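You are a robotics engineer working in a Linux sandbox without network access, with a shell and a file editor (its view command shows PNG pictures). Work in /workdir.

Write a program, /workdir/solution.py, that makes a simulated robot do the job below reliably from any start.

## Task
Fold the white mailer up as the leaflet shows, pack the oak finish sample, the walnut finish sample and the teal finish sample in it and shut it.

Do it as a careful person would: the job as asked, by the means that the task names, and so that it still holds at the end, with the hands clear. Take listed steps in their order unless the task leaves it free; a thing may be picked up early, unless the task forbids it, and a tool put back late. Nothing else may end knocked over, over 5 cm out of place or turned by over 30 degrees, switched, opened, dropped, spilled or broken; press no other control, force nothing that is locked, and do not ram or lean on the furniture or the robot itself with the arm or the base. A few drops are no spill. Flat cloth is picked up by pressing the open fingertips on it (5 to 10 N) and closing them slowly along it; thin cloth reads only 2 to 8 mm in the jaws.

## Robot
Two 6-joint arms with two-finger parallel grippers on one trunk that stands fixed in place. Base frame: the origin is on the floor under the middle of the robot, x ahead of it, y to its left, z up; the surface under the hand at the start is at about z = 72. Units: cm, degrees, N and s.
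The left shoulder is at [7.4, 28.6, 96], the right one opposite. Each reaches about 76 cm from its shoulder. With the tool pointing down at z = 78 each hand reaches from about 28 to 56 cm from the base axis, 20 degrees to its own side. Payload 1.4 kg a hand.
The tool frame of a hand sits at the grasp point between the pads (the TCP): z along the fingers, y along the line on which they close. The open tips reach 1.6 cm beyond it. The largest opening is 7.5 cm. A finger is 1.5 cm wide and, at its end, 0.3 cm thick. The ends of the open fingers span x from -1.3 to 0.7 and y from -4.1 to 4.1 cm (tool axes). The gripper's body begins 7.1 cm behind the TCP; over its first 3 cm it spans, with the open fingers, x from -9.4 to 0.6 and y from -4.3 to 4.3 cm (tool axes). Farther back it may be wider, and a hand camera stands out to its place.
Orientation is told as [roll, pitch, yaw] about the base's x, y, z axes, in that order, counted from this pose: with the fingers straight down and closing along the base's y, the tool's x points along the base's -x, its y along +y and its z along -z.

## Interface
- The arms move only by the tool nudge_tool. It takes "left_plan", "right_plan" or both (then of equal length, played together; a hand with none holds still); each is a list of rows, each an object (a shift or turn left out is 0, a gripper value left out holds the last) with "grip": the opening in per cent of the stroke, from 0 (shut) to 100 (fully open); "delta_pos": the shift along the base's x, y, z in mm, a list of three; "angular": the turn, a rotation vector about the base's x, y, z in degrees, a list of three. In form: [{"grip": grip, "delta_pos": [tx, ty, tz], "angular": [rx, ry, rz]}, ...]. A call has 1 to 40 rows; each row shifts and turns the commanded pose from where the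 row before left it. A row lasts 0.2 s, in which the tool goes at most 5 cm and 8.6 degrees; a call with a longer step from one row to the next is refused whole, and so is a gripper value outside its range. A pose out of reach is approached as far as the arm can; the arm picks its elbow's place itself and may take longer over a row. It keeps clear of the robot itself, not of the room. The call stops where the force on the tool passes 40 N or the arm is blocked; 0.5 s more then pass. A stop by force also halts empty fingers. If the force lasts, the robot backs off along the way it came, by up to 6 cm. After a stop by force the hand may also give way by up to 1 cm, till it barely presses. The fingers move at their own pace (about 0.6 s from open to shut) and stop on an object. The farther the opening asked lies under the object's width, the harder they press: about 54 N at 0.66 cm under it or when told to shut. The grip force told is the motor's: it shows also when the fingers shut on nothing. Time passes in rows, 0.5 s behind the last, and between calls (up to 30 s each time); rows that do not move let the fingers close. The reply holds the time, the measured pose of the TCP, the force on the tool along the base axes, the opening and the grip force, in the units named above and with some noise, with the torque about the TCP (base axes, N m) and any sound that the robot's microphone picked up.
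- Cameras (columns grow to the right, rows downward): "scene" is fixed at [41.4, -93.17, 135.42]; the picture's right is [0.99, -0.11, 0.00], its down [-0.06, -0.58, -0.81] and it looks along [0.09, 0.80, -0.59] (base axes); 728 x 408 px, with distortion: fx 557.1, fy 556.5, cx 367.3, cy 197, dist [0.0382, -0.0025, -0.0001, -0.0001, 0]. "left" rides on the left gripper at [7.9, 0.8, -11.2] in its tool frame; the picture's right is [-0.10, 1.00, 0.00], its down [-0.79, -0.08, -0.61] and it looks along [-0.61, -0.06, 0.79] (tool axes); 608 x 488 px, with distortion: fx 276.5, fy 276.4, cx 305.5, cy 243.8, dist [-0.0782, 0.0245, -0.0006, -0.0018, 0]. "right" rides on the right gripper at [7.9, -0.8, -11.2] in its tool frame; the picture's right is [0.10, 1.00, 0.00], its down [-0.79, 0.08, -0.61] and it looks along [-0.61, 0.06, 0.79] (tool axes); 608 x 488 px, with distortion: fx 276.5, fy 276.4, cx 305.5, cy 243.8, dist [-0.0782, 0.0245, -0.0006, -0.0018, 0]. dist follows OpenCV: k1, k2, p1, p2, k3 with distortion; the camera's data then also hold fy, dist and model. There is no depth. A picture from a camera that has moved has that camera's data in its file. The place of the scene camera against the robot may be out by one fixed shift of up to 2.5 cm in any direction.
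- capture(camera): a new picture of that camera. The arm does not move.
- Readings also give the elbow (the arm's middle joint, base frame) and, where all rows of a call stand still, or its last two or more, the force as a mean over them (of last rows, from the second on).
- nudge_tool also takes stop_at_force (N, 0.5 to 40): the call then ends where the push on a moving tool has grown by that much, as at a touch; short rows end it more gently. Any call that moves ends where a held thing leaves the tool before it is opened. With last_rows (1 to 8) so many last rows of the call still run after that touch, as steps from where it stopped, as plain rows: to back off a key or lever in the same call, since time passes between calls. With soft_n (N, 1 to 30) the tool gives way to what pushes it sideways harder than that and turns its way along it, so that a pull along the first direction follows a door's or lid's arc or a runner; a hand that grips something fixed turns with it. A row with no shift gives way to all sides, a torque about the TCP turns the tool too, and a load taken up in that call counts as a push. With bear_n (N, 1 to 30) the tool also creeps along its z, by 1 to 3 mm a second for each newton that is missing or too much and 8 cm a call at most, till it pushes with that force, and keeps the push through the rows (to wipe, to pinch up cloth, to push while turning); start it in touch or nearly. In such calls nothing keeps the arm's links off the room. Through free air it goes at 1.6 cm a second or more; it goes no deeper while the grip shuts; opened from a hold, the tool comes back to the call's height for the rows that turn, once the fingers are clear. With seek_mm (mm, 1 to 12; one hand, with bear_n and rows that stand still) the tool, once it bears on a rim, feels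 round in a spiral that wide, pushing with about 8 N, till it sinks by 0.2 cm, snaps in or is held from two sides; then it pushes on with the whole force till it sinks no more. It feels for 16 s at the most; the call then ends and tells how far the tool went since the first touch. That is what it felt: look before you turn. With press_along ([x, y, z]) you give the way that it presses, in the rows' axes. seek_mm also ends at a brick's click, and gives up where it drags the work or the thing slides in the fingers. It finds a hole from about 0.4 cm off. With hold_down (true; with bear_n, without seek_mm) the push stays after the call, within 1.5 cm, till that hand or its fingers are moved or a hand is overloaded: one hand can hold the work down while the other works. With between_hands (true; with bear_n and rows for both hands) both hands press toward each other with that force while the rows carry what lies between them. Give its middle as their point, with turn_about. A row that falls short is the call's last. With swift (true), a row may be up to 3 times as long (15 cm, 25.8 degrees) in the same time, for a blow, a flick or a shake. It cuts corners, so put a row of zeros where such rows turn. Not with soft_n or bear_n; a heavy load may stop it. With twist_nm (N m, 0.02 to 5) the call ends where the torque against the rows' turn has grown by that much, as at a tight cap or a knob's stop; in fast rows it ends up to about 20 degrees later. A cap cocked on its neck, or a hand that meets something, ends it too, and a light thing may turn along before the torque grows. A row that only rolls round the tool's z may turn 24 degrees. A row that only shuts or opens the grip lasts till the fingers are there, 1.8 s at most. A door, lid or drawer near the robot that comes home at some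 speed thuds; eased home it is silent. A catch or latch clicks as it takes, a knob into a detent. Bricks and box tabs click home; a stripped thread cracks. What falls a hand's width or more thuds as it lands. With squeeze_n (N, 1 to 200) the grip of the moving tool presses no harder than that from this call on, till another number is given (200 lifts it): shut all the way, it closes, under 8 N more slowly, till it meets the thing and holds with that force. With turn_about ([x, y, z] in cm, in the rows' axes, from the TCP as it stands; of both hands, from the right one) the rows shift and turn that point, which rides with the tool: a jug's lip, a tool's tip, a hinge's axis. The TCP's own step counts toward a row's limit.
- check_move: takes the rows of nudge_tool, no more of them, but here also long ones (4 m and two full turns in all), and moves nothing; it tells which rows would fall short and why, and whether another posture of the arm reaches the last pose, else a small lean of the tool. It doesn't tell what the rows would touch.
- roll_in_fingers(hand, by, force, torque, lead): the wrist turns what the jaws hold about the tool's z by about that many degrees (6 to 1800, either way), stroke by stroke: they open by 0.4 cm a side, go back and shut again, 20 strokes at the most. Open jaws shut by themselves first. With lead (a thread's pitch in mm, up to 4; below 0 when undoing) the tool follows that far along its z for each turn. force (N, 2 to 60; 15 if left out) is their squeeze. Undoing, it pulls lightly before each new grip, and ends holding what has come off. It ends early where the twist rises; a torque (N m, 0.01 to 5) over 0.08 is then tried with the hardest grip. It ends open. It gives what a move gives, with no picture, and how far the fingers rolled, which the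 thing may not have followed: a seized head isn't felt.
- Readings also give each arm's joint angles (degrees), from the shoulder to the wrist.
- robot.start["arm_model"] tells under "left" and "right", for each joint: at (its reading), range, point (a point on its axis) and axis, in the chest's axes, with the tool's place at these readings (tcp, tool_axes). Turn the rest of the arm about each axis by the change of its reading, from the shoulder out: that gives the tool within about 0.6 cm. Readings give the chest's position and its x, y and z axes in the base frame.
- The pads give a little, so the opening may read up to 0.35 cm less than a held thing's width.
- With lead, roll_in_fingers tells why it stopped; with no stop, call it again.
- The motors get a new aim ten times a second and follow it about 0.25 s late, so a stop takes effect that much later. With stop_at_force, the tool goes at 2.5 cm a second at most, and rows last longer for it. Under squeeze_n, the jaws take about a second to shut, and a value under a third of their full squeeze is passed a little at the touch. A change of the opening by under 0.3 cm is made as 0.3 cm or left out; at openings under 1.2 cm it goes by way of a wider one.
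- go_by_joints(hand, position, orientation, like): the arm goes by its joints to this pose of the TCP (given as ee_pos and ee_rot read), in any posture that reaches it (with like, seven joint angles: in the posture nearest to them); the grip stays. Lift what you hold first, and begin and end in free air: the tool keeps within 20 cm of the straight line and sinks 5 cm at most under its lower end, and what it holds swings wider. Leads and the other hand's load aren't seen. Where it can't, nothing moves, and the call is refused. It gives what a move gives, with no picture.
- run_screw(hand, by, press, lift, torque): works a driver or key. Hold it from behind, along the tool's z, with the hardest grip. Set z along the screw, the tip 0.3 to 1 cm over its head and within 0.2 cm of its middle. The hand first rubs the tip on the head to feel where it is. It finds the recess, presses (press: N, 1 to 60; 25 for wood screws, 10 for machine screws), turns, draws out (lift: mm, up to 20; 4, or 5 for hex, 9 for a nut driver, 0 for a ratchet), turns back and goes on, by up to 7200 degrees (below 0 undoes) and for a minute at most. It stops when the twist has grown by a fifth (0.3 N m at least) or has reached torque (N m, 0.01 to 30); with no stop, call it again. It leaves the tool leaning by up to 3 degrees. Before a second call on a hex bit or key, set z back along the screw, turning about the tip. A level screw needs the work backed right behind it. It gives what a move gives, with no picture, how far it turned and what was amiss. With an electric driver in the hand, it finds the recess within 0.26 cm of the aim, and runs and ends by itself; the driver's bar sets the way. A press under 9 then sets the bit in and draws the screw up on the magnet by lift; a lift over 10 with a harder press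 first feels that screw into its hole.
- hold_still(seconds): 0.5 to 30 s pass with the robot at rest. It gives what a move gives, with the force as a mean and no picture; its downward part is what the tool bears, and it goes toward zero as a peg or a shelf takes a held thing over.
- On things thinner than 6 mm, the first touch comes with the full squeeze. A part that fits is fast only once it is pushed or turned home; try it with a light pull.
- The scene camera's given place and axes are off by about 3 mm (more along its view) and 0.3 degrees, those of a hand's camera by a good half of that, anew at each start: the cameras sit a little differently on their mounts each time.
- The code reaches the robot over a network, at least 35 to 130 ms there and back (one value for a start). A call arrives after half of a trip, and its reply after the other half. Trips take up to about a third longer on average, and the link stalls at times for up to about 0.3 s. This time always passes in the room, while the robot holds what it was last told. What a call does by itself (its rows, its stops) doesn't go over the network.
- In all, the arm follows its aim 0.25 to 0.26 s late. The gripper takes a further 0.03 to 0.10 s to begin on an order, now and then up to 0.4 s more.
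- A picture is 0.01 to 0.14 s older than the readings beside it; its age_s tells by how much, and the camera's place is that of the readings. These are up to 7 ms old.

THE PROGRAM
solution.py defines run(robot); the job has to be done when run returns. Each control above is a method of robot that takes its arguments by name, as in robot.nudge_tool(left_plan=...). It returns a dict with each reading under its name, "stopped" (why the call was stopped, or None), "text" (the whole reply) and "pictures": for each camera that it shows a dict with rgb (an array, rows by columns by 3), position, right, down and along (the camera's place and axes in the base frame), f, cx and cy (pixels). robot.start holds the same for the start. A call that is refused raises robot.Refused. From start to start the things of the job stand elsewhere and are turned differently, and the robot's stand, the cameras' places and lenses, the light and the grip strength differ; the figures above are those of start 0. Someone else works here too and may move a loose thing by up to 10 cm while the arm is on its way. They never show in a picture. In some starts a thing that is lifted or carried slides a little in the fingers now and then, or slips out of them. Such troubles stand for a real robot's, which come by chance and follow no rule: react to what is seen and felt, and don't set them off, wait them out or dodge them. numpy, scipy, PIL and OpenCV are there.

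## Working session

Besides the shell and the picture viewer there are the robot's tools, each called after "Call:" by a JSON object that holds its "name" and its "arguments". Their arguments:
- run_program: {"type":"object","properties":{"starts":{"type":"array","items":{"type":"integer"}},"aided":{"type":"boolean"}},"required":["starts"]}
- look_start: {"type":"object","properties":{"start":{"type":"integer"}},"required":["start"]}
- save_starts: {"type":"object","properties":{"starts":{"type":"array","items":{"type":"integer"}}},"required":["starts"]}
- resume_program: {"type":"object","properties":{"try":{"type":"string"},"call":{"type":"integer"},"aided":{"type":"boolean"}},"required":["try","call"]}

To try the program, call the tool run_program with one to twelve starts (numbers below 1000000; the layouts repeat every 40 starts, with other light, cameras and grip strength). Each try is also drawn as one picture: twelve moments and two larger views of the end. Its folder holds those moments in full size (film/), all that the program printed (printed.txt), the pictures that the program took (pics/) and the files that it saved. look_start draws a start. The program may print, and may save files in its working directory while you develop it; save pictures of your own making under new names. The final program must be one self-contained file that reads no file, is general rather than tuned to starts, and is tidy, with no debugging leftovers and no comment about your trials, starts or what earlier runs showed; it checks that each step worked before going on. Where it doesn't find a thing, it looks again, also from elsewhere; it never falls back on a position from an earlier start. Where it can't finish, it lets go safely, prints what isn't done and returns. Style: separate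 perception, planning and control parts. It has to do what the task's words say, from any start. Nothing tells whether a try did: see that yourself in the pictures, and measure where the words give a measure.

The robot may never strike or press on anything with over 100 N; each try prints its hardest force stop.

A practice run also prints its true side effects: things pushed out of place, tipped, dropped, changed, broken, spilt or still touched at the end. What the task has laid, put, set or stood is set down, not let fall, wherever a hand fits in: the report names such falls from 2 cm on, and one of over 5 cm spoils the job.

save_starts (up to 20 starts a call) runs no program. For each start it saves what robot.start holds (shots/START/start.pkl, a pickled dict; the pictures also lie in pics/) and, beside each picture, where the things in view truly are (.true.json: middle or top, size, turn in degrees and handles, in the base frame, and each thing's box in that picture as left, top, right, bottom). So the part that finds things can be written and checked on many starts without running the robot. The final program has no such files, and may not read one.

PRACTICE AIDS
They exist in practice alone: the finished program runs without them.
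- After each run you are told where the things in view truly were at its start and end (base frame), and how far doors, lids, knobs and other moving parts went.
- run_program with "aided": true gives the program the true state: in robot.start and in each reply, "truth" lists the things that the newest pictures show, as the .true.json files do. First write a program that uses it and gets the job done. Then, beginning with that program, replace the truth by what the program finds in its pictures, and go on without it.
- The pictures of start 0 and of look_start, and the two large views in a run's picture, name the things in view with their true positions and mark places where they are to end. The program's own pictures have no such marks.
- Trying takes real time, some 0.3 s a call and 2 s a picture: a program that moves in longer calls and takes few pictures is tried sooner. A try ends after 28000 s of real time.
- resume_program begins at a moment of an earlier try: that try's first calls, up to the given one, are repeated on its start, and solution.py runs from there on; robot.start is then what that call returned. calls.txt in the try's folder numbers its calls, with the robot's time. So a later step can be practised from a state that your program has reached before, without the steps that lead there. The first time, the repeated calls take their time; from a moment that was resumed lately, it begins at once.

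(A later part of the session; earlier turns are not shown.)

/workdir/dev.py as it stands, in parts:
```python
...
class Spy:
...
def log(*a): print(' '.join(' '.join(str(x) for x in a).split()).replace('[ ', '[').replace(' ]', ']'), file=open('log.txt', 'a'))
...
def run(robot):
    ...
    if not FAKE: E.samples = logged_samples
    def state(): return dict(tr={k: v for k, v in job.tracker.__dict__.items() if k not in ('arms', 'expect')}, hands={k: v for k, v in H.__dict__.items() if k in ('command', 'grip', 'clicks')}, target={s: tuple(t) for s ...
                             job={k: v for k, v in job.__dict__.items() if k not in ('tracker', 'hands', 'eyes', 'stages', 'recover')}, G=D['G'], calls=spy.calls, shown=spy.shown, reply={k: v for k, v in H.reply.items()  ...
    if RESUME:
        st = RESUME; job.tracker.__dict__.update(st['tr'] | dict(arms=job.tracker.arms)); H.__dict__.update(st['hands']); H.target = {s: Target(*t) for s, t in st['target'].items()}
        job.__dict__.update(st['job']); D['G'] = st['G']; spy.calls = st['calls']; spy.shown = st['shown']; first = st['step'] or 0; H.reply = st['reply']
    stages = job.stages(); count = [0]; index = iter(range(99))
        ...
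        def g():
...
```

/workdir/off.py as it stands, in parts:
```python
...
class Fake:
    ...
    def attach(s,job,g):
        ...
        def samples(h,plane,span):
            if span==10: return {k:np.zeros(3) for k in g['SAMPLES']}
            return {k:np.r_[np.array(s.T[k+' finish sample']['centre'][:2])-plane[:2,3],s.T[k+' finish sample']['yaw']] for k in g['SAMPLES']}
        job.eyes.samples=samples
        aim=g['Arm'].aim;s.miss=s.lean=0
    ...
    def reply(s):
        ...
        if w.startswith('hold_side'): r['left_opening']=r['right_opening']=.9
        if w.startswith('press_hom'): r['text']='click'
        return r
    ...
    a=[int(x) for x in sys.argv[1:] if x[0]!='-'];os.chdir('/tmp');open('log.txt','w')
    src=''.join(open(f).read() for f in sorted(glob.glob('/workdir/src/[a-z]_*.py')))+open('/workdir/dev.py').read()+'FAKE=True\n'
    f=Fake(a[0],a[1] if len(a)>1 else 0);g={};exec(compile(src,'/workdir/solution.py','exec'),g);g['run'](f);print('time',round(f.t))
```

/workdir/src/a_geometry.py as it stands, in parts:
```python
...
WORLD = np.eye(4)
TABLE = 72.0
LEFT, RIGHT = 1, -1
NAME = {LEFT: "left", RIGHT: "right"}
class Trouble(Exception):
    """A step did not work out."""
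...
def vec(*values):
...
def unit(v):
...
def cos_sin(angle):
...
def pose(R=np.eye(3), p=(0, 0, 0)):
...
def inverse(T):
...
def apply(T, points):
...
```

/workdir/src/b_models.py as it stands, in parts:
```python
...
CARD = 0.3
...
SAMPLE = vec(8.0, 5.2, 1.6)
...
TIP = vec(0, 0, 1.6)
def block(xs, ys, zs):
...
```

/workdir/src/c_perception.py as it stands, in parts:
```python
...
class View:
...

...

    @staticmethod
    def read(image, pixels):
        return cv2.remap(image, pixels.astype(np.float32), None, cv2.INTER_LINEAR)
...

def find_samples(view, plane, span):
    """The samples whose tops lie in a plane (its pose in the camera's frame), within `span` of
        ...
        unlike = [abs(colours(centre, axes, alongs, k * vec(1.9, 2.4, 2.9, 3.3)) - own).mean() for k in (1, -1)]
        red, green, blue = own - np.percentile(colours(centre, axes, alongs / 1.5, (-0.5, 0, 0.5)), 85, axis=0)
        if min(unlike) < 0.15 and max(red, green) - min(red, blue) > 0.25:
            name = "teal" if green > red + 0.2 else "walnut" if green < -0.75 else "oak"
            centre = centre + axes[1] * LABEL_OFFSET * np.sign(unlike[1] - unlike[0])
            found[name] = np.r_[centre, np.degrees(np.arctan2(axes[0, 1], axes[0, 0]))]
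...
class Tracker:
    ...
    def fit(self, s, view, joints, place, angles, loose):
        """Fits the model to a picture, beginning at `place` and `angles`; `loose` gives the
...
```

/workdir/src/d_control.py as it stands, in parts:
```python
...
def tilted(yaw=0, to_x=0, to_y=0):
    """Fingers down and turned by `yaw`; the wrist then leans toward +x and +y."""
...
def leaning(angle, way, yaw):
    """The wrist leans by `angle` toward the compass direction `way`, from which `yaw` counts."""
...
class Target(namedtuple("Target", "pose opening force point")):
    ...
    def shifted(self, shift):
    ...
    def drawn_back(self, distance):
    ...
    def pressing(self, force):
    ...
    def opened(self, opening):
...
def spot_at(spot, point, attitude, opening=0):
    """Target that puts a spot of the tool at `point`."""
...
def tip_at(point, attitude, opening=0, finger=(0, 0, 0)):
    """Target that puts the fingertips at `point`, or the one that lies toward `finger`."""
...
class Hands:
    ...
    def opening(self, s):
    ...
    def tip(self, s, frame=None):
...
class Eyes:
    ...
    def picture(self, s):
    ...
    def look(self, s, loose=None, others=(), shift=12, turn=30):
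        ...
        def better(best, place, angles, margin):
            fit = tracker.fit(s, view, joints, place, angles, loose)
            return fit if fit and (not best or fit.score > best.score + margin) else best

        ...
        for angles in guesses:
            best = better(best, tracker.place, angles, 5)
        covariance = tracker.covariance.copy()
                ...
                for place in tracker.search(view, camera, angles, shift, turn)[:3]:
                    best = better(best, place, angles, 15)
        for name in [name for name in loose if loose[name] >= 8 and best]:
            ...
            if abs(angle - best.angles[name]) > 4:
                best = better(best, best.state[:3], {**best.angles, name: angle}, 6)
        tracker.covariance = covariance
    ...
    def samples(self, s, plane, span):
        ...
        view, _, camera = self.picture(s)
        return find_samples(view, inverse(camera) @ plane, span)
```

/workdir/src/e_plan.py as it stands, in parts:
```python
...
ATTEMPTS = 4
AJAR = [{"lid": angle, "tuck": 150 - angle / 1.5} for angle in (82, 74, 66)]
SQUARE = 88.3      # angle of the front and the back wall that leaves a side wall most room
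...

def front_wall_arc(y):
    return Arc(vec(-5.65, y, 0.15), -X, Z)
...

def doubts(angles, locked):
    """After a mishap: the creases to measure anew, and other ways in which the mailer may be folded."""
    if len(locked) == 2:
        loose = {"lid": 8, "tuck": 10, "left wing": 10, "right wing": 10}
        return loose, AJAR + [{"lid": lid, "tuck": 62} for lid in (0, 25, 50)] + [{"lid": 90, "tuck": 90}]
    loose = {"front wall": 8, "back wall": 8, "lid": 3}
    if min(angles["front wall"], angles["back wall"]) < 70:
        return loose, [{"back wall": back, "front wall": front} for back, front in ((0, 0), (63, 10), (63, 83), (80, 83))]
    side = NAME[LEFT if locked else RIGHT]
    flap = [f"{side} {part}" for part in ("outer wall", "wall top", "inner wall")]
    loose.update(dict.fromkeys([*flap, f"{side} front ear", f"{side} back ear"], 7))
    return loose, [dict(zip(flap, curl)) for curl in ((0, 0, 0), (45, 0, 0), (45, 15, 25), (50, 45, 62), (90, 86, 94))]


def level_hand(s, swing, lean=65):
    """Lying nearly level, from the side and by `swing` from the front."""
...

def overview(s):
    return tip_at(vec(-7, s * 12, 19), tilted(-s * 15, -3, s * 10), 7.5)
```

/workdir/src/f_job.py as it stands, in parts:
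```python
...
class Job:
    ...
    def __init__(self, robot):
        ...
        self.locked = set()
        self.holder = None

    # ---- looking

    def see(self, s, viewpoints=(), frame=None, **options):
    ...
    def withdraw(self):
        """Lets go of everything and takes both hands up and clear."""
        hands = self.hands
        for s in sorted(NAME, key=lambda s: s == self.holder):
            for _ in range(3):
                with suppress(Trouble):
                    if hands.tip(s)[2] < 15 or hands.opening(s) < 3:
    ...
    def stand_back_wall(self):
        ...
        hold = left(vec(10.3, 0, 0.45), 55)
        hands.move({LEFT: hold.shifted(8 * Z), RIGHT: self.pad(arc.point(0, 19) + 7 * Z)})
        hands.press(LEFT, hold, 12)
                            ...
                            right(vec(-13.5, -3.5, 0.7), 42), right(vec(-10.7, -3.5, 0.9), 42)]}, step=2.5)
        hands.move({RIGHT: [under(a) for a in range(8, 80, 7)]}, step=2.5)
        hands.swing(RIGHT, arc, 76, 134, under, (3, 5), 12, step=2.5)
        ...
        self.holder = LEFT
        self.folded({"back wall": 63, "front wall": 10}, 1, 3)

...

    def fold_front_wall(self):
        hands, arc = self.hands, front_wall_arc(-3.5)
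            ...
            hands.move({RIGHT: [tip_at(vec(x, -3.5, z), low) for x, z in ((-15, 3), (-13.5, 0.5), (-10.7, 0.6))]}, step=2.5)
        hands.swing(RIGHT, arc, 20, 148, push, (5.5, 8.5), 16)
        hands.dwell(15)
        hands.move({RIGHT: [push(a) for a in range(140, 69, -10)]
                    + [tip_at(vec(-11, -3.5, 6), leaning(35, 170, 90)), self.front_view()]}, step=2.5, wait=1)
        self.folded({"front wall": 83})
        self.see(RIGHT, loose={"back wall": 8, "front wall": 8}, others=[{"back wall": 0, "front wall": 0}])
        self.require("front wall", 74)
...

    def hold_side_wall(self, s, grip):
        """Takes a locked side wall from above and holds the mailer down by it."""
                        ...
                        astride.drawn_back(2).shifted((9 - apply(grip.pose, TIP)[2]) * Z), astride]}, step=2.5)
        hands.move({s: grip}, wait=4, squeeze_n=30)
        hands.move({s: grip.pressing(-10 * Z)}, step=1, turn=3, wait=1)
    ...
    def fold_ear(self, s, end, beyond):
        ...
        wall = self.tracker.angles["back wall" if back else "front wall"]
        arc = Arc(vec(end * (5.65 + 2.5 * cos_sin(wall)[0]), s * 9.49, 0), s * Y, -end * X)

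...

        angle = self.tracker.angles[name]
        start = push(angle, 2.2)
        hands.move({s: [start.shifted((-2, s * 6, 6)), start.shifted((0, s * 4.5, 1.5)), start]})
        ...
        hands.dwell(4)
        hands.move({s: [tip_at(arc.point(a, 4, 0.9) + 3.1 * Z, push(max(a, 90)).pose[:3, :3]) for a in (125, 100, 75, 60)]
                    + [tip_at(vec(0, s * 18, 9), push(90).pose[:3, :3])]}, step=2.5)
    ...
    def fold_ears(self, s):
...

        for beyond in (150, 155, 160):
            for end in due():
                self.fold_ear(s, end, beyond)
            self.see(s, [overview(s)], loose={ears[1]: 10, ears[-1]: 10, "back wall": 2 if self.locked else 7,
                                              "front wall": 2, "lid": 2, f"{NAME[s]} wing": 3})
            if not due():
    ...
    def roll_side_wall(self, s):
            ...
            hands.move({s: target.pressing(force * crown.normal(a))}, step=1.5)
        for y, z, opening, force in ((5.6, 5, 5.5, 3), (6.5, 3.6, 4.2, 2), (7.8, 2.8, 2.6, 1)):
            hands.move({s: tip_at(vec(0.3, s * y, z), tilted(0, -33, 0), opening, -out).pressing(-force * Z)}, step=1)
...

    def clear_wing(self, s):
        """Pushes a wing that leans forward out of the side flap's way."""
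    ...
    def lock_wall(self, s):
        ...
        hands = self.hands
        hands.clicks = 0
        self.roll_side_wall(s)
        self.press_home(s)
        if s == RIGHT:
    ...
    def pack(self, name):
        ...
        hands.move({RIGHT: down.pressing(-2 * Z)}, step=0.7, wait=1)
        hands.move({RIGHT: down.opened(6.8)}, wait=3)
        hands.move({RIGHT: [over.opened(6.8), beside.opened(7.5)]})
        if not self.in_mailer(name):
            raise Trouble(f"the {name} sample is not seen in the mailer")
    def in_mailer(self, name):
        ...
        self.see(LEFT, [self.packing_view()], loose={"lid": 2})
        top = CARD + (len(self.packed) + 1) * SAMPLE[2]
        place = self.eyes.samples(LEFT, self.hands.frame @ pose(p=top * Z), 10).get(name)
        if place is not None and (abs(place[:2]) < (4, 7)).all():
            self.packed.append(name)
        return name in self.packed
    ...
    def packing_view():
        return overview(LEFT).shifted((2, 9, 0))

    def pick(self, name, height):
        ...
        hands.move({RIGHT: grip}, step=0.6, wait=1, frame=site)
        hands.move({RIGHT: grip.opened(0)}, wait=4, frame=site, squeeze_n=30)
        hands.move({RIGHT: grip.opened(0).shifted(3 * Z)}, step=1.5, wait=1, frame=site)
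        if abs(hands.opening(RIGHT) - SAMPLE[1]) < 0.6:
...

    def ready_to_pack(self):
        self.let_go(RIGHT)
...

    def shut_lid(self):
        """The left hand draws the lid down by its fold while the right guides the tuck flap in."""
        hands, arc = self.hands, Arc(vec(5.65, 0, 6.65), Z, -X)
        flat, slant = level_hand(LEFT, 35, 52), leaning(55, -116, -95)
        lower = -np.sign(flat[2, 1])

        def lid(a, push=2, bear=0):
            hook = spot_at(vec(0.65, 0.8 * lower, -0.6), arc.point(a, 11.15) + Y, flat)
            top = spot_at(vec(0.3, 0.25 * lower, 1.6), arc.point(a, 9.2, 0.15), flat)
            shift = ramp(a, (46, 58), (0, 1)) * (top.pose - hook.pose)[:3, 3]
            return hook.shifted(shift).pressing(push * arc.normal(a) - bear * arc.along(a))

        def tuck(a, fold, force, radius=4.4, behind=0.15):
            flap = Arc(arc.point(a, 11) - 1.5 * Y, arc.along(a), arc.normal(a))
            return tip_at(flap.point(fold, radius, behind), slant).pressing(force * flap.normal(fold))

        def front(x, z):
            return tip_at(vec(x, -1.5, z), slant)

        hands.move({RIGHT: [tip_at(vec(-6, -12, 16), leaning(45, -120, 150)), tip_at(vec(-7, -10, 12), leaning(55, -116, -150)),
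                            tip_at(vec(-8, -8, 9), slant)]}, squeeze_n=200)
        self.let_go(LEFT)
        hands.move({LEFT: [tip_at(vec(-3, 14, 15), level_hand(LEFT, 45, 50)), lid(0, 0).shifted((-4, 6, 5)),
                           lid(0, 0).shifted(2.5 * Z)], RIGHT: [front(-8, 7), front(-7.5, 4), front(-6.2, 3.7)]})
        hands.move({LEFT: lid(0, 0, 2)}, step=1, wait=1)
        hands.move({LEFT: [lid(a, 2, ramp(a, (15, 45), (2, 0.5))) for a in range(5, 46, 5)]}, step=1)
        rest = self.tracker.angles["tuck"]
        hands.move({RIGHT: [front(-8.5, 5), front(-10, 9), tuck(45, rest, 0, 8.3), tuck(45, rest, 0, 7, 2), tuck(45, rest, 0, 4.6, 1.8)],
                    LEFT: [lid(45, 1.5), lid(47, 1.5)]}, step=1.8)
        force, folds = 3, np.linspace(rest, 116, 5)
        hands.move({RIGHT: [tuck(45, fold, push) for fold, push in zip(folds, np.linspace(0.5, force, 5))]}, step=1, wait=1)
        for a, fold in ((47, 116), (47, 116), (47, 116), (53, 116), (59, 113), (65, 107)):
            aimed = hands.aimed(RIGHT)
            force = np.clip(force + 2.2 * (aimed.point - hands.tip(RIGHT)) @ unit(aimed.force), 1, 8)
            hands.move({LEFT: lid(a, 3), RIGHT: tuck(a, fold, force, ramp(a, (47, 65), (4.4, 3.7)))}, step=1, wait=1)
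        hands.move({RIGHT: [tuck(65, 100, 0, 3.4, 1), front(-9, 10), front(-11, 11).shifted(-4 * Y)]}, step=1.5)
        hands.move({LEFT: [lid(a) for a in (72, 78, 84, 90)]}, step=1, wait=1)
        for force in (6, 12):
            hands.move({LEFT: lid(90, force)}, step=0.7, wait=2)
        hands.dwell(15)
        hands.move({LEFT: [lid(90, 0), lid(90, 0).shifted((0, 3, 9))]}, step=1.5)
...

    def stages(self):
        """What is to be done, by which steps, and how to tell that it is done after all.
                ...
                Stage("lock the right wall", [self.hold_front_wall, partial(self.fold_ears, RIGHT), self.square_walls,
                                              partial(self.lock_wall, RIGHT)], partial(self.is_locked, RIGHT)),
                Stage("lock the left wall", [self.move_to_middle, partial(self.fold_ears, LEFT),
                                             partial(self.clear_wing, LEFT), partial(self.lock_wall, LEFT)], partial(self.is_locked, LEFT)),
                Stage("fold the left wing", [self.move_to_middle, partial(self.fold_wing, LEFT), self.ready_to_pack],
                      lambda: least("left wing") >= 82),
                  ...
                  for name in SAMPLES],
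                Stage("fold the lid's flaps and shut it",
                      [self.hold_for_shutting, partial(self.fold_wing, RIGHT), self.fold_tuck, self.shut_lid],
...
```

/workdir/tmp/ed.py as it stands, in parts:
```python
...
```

View /workdir/z.png

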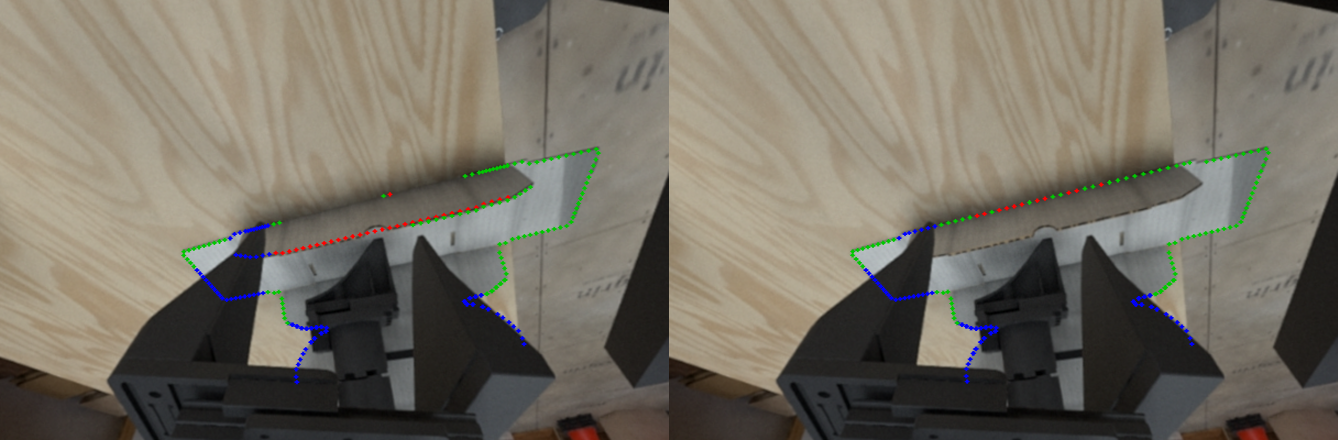

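```bash
cd /workdir && cp -r src src_bak_h && cat > tmp/e.py <<'E'
exec(open('/workdir/tmp/ed.py').read())
# perception
sub(D,'''return fit if fit and (not best or fit.score > best.score + margin) else best''','''return fit if fit and (not best or fit.score > best.score + 5 + margin * abs(best.score)) else best''')
sub(D,'best = better(best, tracker.place, angles, 5)','best = better(best, tracker.place, angles, 0)')
sub(D,'best = better(best, place, angles, 15)','best = better(best, place, angles, 0.15)')
sub(D,'{**best.angles, name: angle}, 6)','{**best.angles, name: angle}, 0.12)')
sub(D,'''        return find_samples(view, inverse(camera) @ plane, span)
''','''        return find_samples(view, inverse(camera) @ plane, span)

    def sample_at(self, s, top):
        """Which sample has its top face at this pose of the robot's frame, if any."""
        view, _, camera = self.picture(s)
        return sample_at(view, inverse(camera) @ top)
''')
sub(C,'''def find_samples(view, plane, span):''','''def sample_name(colour):
    """The sample that has this colour (logarithmic, against its white label), if any."""
    red, green, blue = colour
    if max(red, green) - min(red, blue) > 0.25:
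        return "teal" if green > red + 0.2 else "walnut" if green < -0.75 else "oak"
    return None


def sample_at(view, top):
    pixels = view.pixels(apply(top, block(np.linspace(-2.8, 2.8, 29), np.linspace(-2, 2, 21), [0])))[None]
    colours = view.read(view.log, pixels)[0]
    return sample_name(np.median(colours, axis=0) - np.percentile(colours, 93, axis=0))


def find_samples(view, plane, span):''')
cut(C,'''        red, green, blue = own - np.percentile''','''            centre = centre + axes[1]''','''        name = sample_name(own - np.percentile(colours(centre, axes, alongs / 1.5, (-0.5, 0, 0.5)), 85, axis=0))
        if name and min(unlike) < 0.15:
''')
# plan
cut(P,'def doubts','def level_hand','''def doubts(angles, locked):
    """After a mishap: the creases to measure anew, and other ways in which the mailer may be folded."""
    if len(locked) == 2:
        return {"lid": 8, "tuck": 7}, AJAR + [{"lid": 0}, {"lid": 90, "tuck": 90}]
    if min(angles["front wall"], angles["back wall"]) < 45:
        shapes = ((0, 0, 0), (12, 0, 0), (0, 63, 10), (0, 63, 83), (0, 80, 83))
        return ({"base": 5, "back wall": 8, "front wall": 7, "lid": 3},
                [dict(zip(("base", "back wall", "front wall"), shape)) for shape in shapes])
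    side = NAME[LEFT if locked else RIGHT]
    flap = [f"{side} {part}" for part in ("outer wall", "wall top", "inner wall")]
    loose = {"back wall": 8, "front wall": 7, "lid": 3, **dict.fromkeys([*flap, f"{side} front ear", f"{side} back ear"], 7)}
    return loose, [dict(zip(flap, curl)) for curl in ((0, 0, 0), (45, 0, 0), (45, 15, 25), (50, 45, 62), (90, 80, 99))]


''')
sub(P,'AJAR = [{"lid": angle, "tuck": 150 - angle / 1.5} for angle in (82, 74, 66)]','AJAR = [{"lid": lid, "tuck": tuck} for lid, tuck in ((82, 95), (73, 100), (50, 60), (32, 60))]')
# edge lift
cut(J,'''        hands.move({LEFT: hold.shifted(8 * Z), RIGHT: self.pad''','''        hands.move({RIGHT: [under(a) for a in range(8, 80, 7)]}''','''        hands.move({LEFT: hold.shifted(8 * Z), RIGHT: right(vec(-14, -3.5, 12), 10)})
        hands.press(LEFT, hold, 12)
        self.lift_edge(right(vec(-14, -3.5, 14), 10))
        hands.move({RIGHT: [right(vec(-15, -3.5, 3), 35), right(vec(-13.5, -3.5, 0.7), 42),
                            right(vec(-10.7, -3.5, 0.9), 42)]}, step=2.5)
''')
sub(J,'''self.folded({"back wall": 63, "front wall": 10}, 1, 3)''','''self.folded({"base": 0, "back wall": 63, "front wall": 10}, 1, 3)''')
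cut(J,'''    @staticmethod
    def pad(point):''','    def fold_front_wall','''    def lift_edge(self, viewpoint):
        """Pushes a pad against the blank's front edge and takes the edge up by friction, till it stays up."""
        hands, place, length, top = self.hands, self.tracker.place, 17.78, 42
        hold = hands.aimed(LEFT)
        for force, load, lean, y in ((7.5, 4, 9, -3.5), (8.5, 3, 13, -2.5), (6.5, 5, 7, -4.5), (9, 4, 11, -3),
                                     (7.5, 2, 15, -4), (8, 5, 9, -3.5), (6, 3, 11, -2.5), (None,) * 4):
            if self.tracker.angles["base"] > 6:
                return
            if force is None or np.linalg.norm(self.tracker.place[:2] - place[:2]) > 2:
                raise Trouble("the blank's edge does not come up")
            arc = Arc(vec(5.65, y, 0), -X, Z)

            def pad(a, radius=length):
                return tip_at(arc.point(a, radius), tilted(-103, -lean, 5), 7.5, -X)

            beside = pad(0, length + 0.9)
            hands.move({RIGHT: [beside.shifted(4 * Z), beside.shifted(1.3 * Z)]})
            hands.move({RIGHT: beside.shifted(-0.5 * Z)}, step=0.7)
            hands.move({RIGHT: pad(0).pressing(force * X - load * Z), LEFT: hold.pressing(hold.force - 0.2 * force * X)},
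                       step=1)
            hands.move({RIGHT: [pad(a).pressing(arc.normal(a) - force * arc.along(a)) for a in np.arange(6.4, top + 1, 4.5)]},
                       step=1.5)
            hands.move({RIGHT: pad(top).pressing(3 * arc.along(top)), LEFT: hold}, step=1.5)
            self.folded({}, 0.3, 1.5)
            self.see(RIGHT, [viewpoint.opened(7.5)], loose={"base": 7}, others=[{"base": 12}])

''')
sub(J,'''        hands.swing(RIGHT, arc, 20, 148, push, (5.5, 8.5), 16)
''','''        peak = hands.swing(RIGHT, arc, 20, 148, push, (5.5, 8.5), 16)
''')
sub(J,'''        self.folded({"front wall": 83})
        self.see(RIGHT, loose={"back wall": 8, "front wall": 8}''','''        self.folded({"front wall": 0.6 * min(peak, 138)})
        self.see(RIGHT, loose={"back wall": 8, "front wall": 7}''')
# ears
cut(J,'''        arc = Arc(vec(end * (5.65 + 2.5''','''        angle = self.tracker.angles[name]
        start = push(angle, 2.2)''','''        arc = Arc(vec(end * (5.65 + 2.8 * cos_sin(wall)[0]), s * 9.49, 2.8), s * Y, -end * X)
        offset = 0.25 if back else 0.7

        def push(a, behind=offset):
            if back:
                attitude = leaning(57, s * ramp(a, (0, 45, 90, 140), (85, 92, 112, 132)), -s * 90)
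                return tip_at(arc.point(a, ramp(a, (70, 150), (3.6, 4.5)), behind), attitude)
            return tip_at(arc.point(a, 4, behind), tilted(-s * 75, -10, s * 37))

''')
sub(J,'tip_at(arc.point(a, 4, 0.9) + 3.1 * Z, push','tip_at(arc.point(a, 4, 0.9), push')
sub(J,'for beyond in (150, 155, 160):','for beyond in (154, 159, 164):')
sub(J,'''loose={ears[1]: 10, ears[-1]: 10, "back wall": 2 if self.locked else 7,
                                              "front wall": 2, "lid": 2, f"{NAME[s]} wing": 3})''','''loose={"back wall": 2 if self.locked else 8, ears[1]: 10, ears[-1]: 10,
                                              "front wall": 2, "lid": 2, f"{NAME[s]} wing": 3})''')
# lock
cut(J,'''        for y, z, opening, force in ((5.6, 5, 5.5, 3)''','    def clear_wing','''        for y, z, opening, force in ((5.6, 5, 5.5, 3), (6.3, 3.6, 4.3, 3), (6.7, 2.2, 3.7, 4), (6.9, 1.1, 3.5, 4)):
            target = tip_at(vec(0.3, s * y, z), tilted(0, -33, 0), opening, -out)
            hands.move({s: target.pressing(1.5 * out - force * Z)}, step=1)
        self.folded({f"{NAME[s]} {name}": angle for name, angle in (
            ("outer wall", 90), ("wall top", 80), ("inner wall", 99), ("front ear", 90), ("back ear", 90))})
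        self.pinch_wall(s, tip_at(vec(0.3, s * 9.4, 1.3), tilted(0, -33, 0)))

    def pinch_wall(self, s, pinch):
        """A hard pinch drives the inner wall's tabs over their slots; eased, it lets them drop in."""
        hands = self.hands
        for _ in range(5):
            hands.move({s: pinch}, step=1, wait=4, squeeze_n=200)
            if hands.opening(s) < 1.1:
                break
            hands.move({s: pinch.opened(hands.opening(s) + 1)}, wait=1)
        hands.move({s: pinch}, wait=4, squeeze_n=4)
        hands.move({s: [pinch.opened(1.5)] * 3 + [palm(s, 1.5, 8.3)]}, step=1, turn=4, wait=1)

    def press_home(self, s):
        """Presses on the side wall's top till its tabs have clicked into the base."""
        hands = self.hands
        for forces in ((8, 16), (12, 22), (12, 22)):
            for force in forces:
                hands.move({s: palm(s, 0).pressing(-force * Z)}, step=0.7, turn=3, wait=3, squeeze_n=4)
            hands.move({s: palm(s, 0).pressing(-4 * Z)}, step=1, turn=3, wait=1)
            if hands.clicks >= 2:
                self.locked.add(s)
                self.folded({"front wall": 90, "back wall": 90})
                return
            pinch = tip_at(vec(0.3, s * 9.4, 1.3), tilted(0, -33, 0))
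            hands.move({s: [palm(s, 2.4, 8.3), pinch.opened(2.4)]}, step=1, turn=4, wait=1)
            self.pinch_wall(s, pinch)
        raise Trouble(f"the {NAME[s]} wall does not click home")

''')
sub(J,'''        hands.clicks = 0
        self.roll_side_wall(s)
''','''        if self.tracker.angles[f"{NAME[s]} outer wall"] < 80:
            hands.clicks = 0
            self.roll_side_wall(s)
        else:
            self.straddle(s, palm(s, 0, 8.3))
''')
cut(J,'    def hold_side_wall','''        hands.move({s: grip}, wait=4, squeeze_n=30)''','''    def straddle(self, s, grip):
        """Brings the open jaws down on both sides of a side wall."""
        astride, height = grip.opened(3.5), apply(grip.pose, TIP)[2]
        self.hands.move({s: [astride.drawn_back(2).shifted((-3, s * 4, 13 - height)),
                             astride.drawn_back(2).shifted((9 - height) * Z), astride]}, step=2.5)

    def hold_side_wall(self, s, grip):
        """Takes a locked side wall from above and holds the mailer down by it."""
        hands = self.hands
        self.straddle(s, grip)
''')
sub(J,'''partial(self.lock_wall, RIGHT)], partial(self.is_locked, RIGHT)),''','''partial(self.lock_wall, RIGHT)], lambda: RIGHT in self.locked),''')
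sub(J,'''partial(self.lock_wall, LEFT)], partial(self.is_locked, LEFT)),''','''partial(self.lock_wall, LEFT)],
                      lambda: LEFT in self.locked),''')
# samples
cut(J,'''        top = CARD + (len(self.packed) + 1) * SAMPLE[2]''','''            self.packed.append(name)''','''        top = vec(0.6, -1, CARD + (len(self.packed) + 1) * SAMPLE[2])
        if self.eyes.sample_at(LEFT, self.hands.frame @ pose(p=top)) == name:
''')
sub(J,'return overview(LEFT).shifted((2, 9, 0))','return tip_at(vec(-5, 17, 17), tilted(-28, -3, 16), 7.5)')
sub(J,'''        hands.move({RIGHT: grip.opened(0)}, wait=4, frame=site, squeeze_n=30)
''','''        hands.move({RIGHT: grip.opened(0)}, wait=4, frame=site, squeeze_n=40)
        self.origin = hands.target[RIGHT]
''')
sub(J,'''        self.holder = None

    # ---- looking''','''        self.holder = None
        self.origin = None

    # ---- looking''')
sub(J,'''        hands = self.hands
        for s in sorted(NAME, key=lambda s: s == self.holder):''','''        hands = self.hands
        with suppress(Trouble):
            self.put_back()
        for s in sorted(NAME, key=lambda s: s == self.holder):''')
sub(J,'''        hands.move({RIGHT: down.opened(6.8)}, wait=3)
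''','''        hands.move({RIGHT: down.opened(6.8)}, wait=3)
        self.origin = None
''')
sub(J,'''    def ready_to_pack(self):''','''    def put_back(self):
        """Sets a sample that is still in the jaws down where it was taken from."""
        hands, origin, self.origin = self.hands, self.origin, None
        if origin and abs(hands.opening(RIGHT) - SAMPLE[1]) < 0.6:
            here = hands.stance(RIGHT, WORLD)
            raised = here.shifted(max(TABLE + 9.5 - hands.tip(RIGHT, WORLD)[2], 0) * Z)
            hands.move({RIGHT: [raised, origin.shifted(7 * Z), origin.shifted(1.5 * Z)]}, frame=WORLD)
            hands.move({RIGHT: origin}, step=0.6, wait=1, frame=WORLD)
            hands.move({RIGHT: [origin.opened(7.4)] * 4 + [origin.opened(7.4).shifted(6 * Z)]}, frame=WORLD)

    def ready_to_pack(self):''')
# shutting
cut(J,'    def shut_lid(self):','    def stages(self)','''    def shut_lid(self):
        hands = self.hands
        if self.tracker.angles["lid"] < 62:
            self.lower_lid()
            self.guide_tuck()
        else:
            hands.move({LEFT: [on_lid(self.tracker.angles["lid"], 9, 0).shifted(z * Z) for z in (7, 1.5)]})
        angles = np.linspace(self.tracker.angles["lid"], 90, 5)
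        hands.move({LEFT: [on_lid(a, 9, 2) for a in angles]}, step=1, wait=1)
        for force in (6, 12):
            hands.move({LEFT: on_lid(90, 9, force)}, step=0.7, wait=2)
        hands.dwell(15)
        hands.move({LEFT: [on_lid(90, 9, 0), on_lid(90, 9, 0).shifted((0, 3, 9))]}, step=1.5)
        hands.move({LEFT: overview(LEFT)})
        hands.unwind(RIGHT, overview(RIGHT))
        self.folded({"lid": 90, "tuck": 90}, 0.6, 3)
        self.see(RIGHT, loose={"lid": 3}, others=AJAR)
        self.require("lid", 85)

    def lower_lid(self):
        """The left hand draws the lid half down by its fold while the right stops the mailer at its front.
        It then bears near the hinge, where it takes force enough to hold the mailer in place as well."""
        hands, start, flat = self.hands, self.tracker.angles["lid"], level_hand(LEFT, 35, 52)

        def hook(a, push, bear):
            target = spot_at(vec(0.65, -0.8 * np.sign(flat[2, 1]), -0.6), LID.point(a, 11.15) + Y, flat)
            return target.pressing(push * LID.normal(a) - bear * LID.along(a))

        hands.unwind(RIGHT, at_front(-10, 11).shifted(-8 * Y))
        if self.holder:
            self.let_go(LEFT)
        above = hook(start, 0, 0)
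        hands.move({LEFT: [tip_at(vec(-3, 15, 18), level_hand(LEFT, 45, 50)), above.shifted((-3, 6, 5)), above.shifted(2.5 * Z)],
                    RIGHT: [at_front(-9, 6), at_front(-7.5, 4), at_front(-6.2, 3.7)]})
        hands.move({LEFT: hook(start, 0, 2)}, step=1, wait=1)
        hands.move({LEFT: [hook(a, 2, ramp(a, (15, 45), (2, 0.5))) for a in np.linspace(start, 45, 10)[1:]]}, step=1)
        hands.move({LEFT: [on_lid(47, 9, 1.5), on_lid(48, 5.2, 3)]}, step=1, turn=6, wait=1)
        self.folded({"lid": 48}, 0.5, 2)

    def guide_tuck(self):
        """The right hand bends the tuck flap back till it has passed behind the front wall."""
        hands, rest = self.hands, self.tracker.angles["tuck"]

        def tuck(a, fold, force, radius=4.2, behind=0.15):
            flap = Arc(LID.point(a, 11) - 1.5 * Y, LID.along(a), LID.normal(a))
            return at_front(*flap.point(fold, radius, behind)[::2]).pressing(force * flap.normal(fold))

        def adapted(s, force):
            aimed = hands.aimed(s)
            return np.clip(force + 2.2 * (apply(aimed.pose, TIP) - hands.tip(s)) @ unit(aimed.force), 1, 8)

        self.see(RIGHT, [[at_front(-8.5, 5), at_front(-11, 11).shifted(-2 * Y)]], loose={"lid": 5, "tuck": 4})
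        lag = np.clip(48 - self.tracker.angles["lid"], -8, 8)
        hands.move({RIGHT: [tuck(48, rest, 0, 8.3), tuck(48, rest, 0, 7, 2), tuck(48, rest, 0, 4.4, 1.8)],
                    LEFT: on_lid(48 + lag, 5.2, 3)}, step=1.8)
        left, right, folds = 3.5, 3, np.linspace(rest, 116, 5)
        hands.move({RIGHT: [tuck(48, fold, push) for fold, push in zip(folds, np.linspace(0.5, right, 5))]}, step=1, wait=1)
        for a, fold in ((48, 116), (49, 116), (54, 116), (60, 113), (66, 107)):
            left, right = max(adapted(LEFT, left), 3), adapted(RIGHT, right)
            hands.move({LEFT: on_lid(a + lag, 5.2, left), RIGHT: tuck(a, fold, right, ramp(a, (48, 66), (4.2, 3.8)))},
                       step=1, wait=1)
        hands.move({LEFT: on_lid(68, 8, 3), RIGHT: tuck(68, 104, right / 2, 3.4)}, step=1, wait=1)
        hands.move({RIGHT: [tuck(68, 100, 0, 3.2, 1), at_front(-9, 10), at_front(-11, 11).shifted(-4 * Y)]}, step=1.5)
        self.folded({"lid": 70, "tuck": 102})

''')
sub(P,'''def overview(s):''','''def on_lid(angle, radius, force):
    """The left fingertips on the back of the lid."""
    attitude = level_hand(LEFT, ramp(angle, (50, 80), (0, 20)), 42)
    target = spot_at(vec(0.5, -0.25 * np.sign(attitude[2, 1]), 1.6), LID.point(angle, radius, 0.15), attitude)
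    return target.pressing(force * LID.normal(angle))


def at_front(x, z):
    """The right fingertips before the front wall, clear of the left hand."""
    return tip_at(vec(x, -1.5, z), leaning(55, -116, -95))


def overview(s):''')
sub(P,'''def front_wall_arc(y):''','''LID = Arc(vec(5.65, 0, 6.65), Z, -X)


def front_wall_arc(y):''')
cut(J,'''                Stage("fold the lid's flaps and shut it",''','','''                Stage("fold the right wing and the tuck flap",
                      [self.hold_for_shutting, partial(self.fold_wing, RIGHT), self.fold_tuck],
                      lambda: least("right wing") >= 82 and least("tuck") >= 52),
                Stage("shut the lid", [self.shut_lid], lambda: least("lid") >= 85)]
''')
s=open('/workdir/off.py').read()
s=s.replace("            if span==10: return {k:np.zeros(3) for k in g['SAMPLES']}\n","").replace("job.eyes.samples=samples","job.eyes.samples=samples;job.eyes.sample_at=lambda h,t:g['SAMPLES'][len(job.packed)]")
s=s.replace("r['text']='click'","r['text']='click click'\n        if w.startswith('lift_edge'): s.job.tracker.angles['base']=12")
open('/workdir/off.py','w').write(s)
s=open('/workdir/dev.py').read()
s=s.replace("    def state(): return","    sample_at = E.sample_at\n    def logged_at(s, top):\n        o = sample_at(s, top); D['pics'][-1].update(top=top); log('  SAMPLE_AT', len(D['pics']) - 1, o); return o\n    if not FAKE: E.sample_at = logged_at\n    def state(): return")
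s=s.replace("job.__dict__.update(st['job']);","job.__dict__.update(st['job']); job.tracker.angles.setdefault('base', 0.);")
s=s.replace("if k not in ('tracker', 'hands', 'eyes', 'stages', 'recover')}","if k not in ('tracker', 'hands', 'eyes', 'stages', 'recover', 'origin')}")
open('/workdir/dev.py','w').write(s)
E
python tmp/e.py && python build.py && time python off.py 5 -c 2>&1 | cut -c1-190 | tail -70
```

```text
   press_hom:1373 arms 3.1 rail m5 r.rfe r.rbe r.row r.rwt r.riw~0.1 
   press_hom:1373 arms 3.1 rail m5 r.rfe r.rbe r.row r.rwt r.riw~0.1 
   press_hom:1374 arms 3.1 rail m5 r.rfe r.rbe r.row r.rwt r.riw~0.1 
   lock_wall:1404 arms 3.1 rail m5 r.rfe r.rbe r.row r.rwt r.riw~0.1 
   lock_wall:1405 arms 3.1 rail m5 r.rfe r.rbe r.row r.rwt r.riw~0.1 
   let_go:1252 arms 3.1 rail m5 l.fw 
!! let_go:1254 arms 2.3 root m5 l[ 11   7 133  33  66 -78] [38. 14.  0.]
   carry:1243 r.rfe r.rbe r.row r.rwt r.riw r.rwt:rail~0.6 r.rw:root r.rw:rail 
   move_to_m:1420 r.rfe r.rbe r.row r.rwt r.riw~0.1 
   fold_ear:1276 lean6 
   fold_ear:1277 l.lbe 
   fold_ear:1277 l.lbe 
   fold_ear:1277 l.lfe:rail~0.4 
   fold_ear:1277 l.lfe:rail~0.5 l.lw:rail~0.1 
   fold_ear:1277 l.lfe 
   fold_ear:1277 l.lfe~0.2 
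   fold_ear:1277 l.fw~0.2 l.lfe~0.2 
   fold_ear:1277 l.fw l.lfe~0.2 
   roll_side:1343 r.rfe r.rbe r.row r.rwt r.riw 
   roll_side:1344 l.liw~0.5 
   roll_side:1345 r.rfe r.rbe r.row r.rwt r.riw 
   roll_side:1352 l.low~0.6 
   pinch_wal:1361 l.lfe l.lbe l.low l.lwt~0.1 l.liw 
   pinch_wal:1365 l.lfe l.lbe l.low l.lwt~0.1 l.liw 
   pinch_wal:1366 l.lbe~0.6 l.low~0.4 l.lwt~0.5 l.liw~0.5 l.lfe~0.5 
   press_hom:1373 l.lfe l.lbe l.low l.lwt l.liw~0.1 
   press_hom:1373 l.lfe l.lbe l.low l.lwt l.liw~0.1 
   press_hom:1374 l.lfe l.lbe l.low l.lwt l.liw~0.1 
   let_go:1252 l.lfe l.lbe l.low l.lwt l.liw~0.1 
   let_go:1253 l.low:root~0.3 l.lwt:root~0.1 l.liw:root~0.2 
   swing_win:1446 l.lw 
   let_go:1252 r.rfe r.rbe r.row r.rwt r.riw~0.1 
   let_go:1253 r.row:root~0.4 r.rwt:root~0.2 r.riw:root~0.3 
   ready_to_:1579 r.rwt~0.5 
   pick:1559 r.oak 
   pick:1561 r.oak 
   pack:1517 r.base~0.6 
   pack:1518 r.base~0.6 
   pick:1559 r.walnut 
   pick:1561 r.walnut 
   pick:1559 r.teal 
   pick:1561 r.teal 
   straddle:1224 plat 2.6 cam l.fw~0.6 
   hold_side:1231 l.fw~0.5 l.lfe l.low l.lwt l.liw 
   hold_side:1232 l.fw~0.5 l.lfe l.low l.lwt l.liw 
   swing_win:1446 r.rw 
   swing_tuc:1481 r.tuck 
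   swing_tuc:1482 r.tuck 
   let_go:1252 l.fw~0.4 l.lfe l.low l.lwt l.liw 
   let_go:1253 l.fw~0.5 
   lower_lid:1615 plat 2.3 cam r.fw~0.2 
   lower_lid:1617 l.lid~0.4 l.tuck:rail 
   lower_lid:1618 l.lid l.tuck:rail l.tuck 
   lower_lid:1619 l.tuck l.lid:root l.lw:rail l.lid 
   guide_tuc:1636 l.lid~0.3 
   guide_tuc:1639 r.tuck 
   guide_tuc:1642 l.lid~0.3 r.tuck 
   guide_tuc:1642 l.lid~0.2 r.tuck 
   guide_tuc:1642 l.lid~0.1 r.tuck 
   guide_tuc:1642 l.lid r.tuck 
   guide_tuc:1642 l.lid r.tuck l.lw:rail~0.2 
   guide_tuc:1644 arms 3.7 f1 f2 l.lid l.lw:rail r.tuck l.tuck 
   guide_tuc:1645 r.tuck 
   shut_lid:1591 l.lid l.tuck l.lw:rail~0.5 
   shut_lid:1593 l.lid l.tuck l.lw:rail~0.5 
   shut_lid:1593 l.lid l.tuck l.lw:rail~0.5 
   shut_lid:1595 l.lid l.tuck l.lw:rail~0.5 
   shut_lid:1597 r.lid~0.6 
The mailer is folded, packed and shut.
time 511
real	1m57.707s
user	1m56.444s
sys	0m0.191s
```

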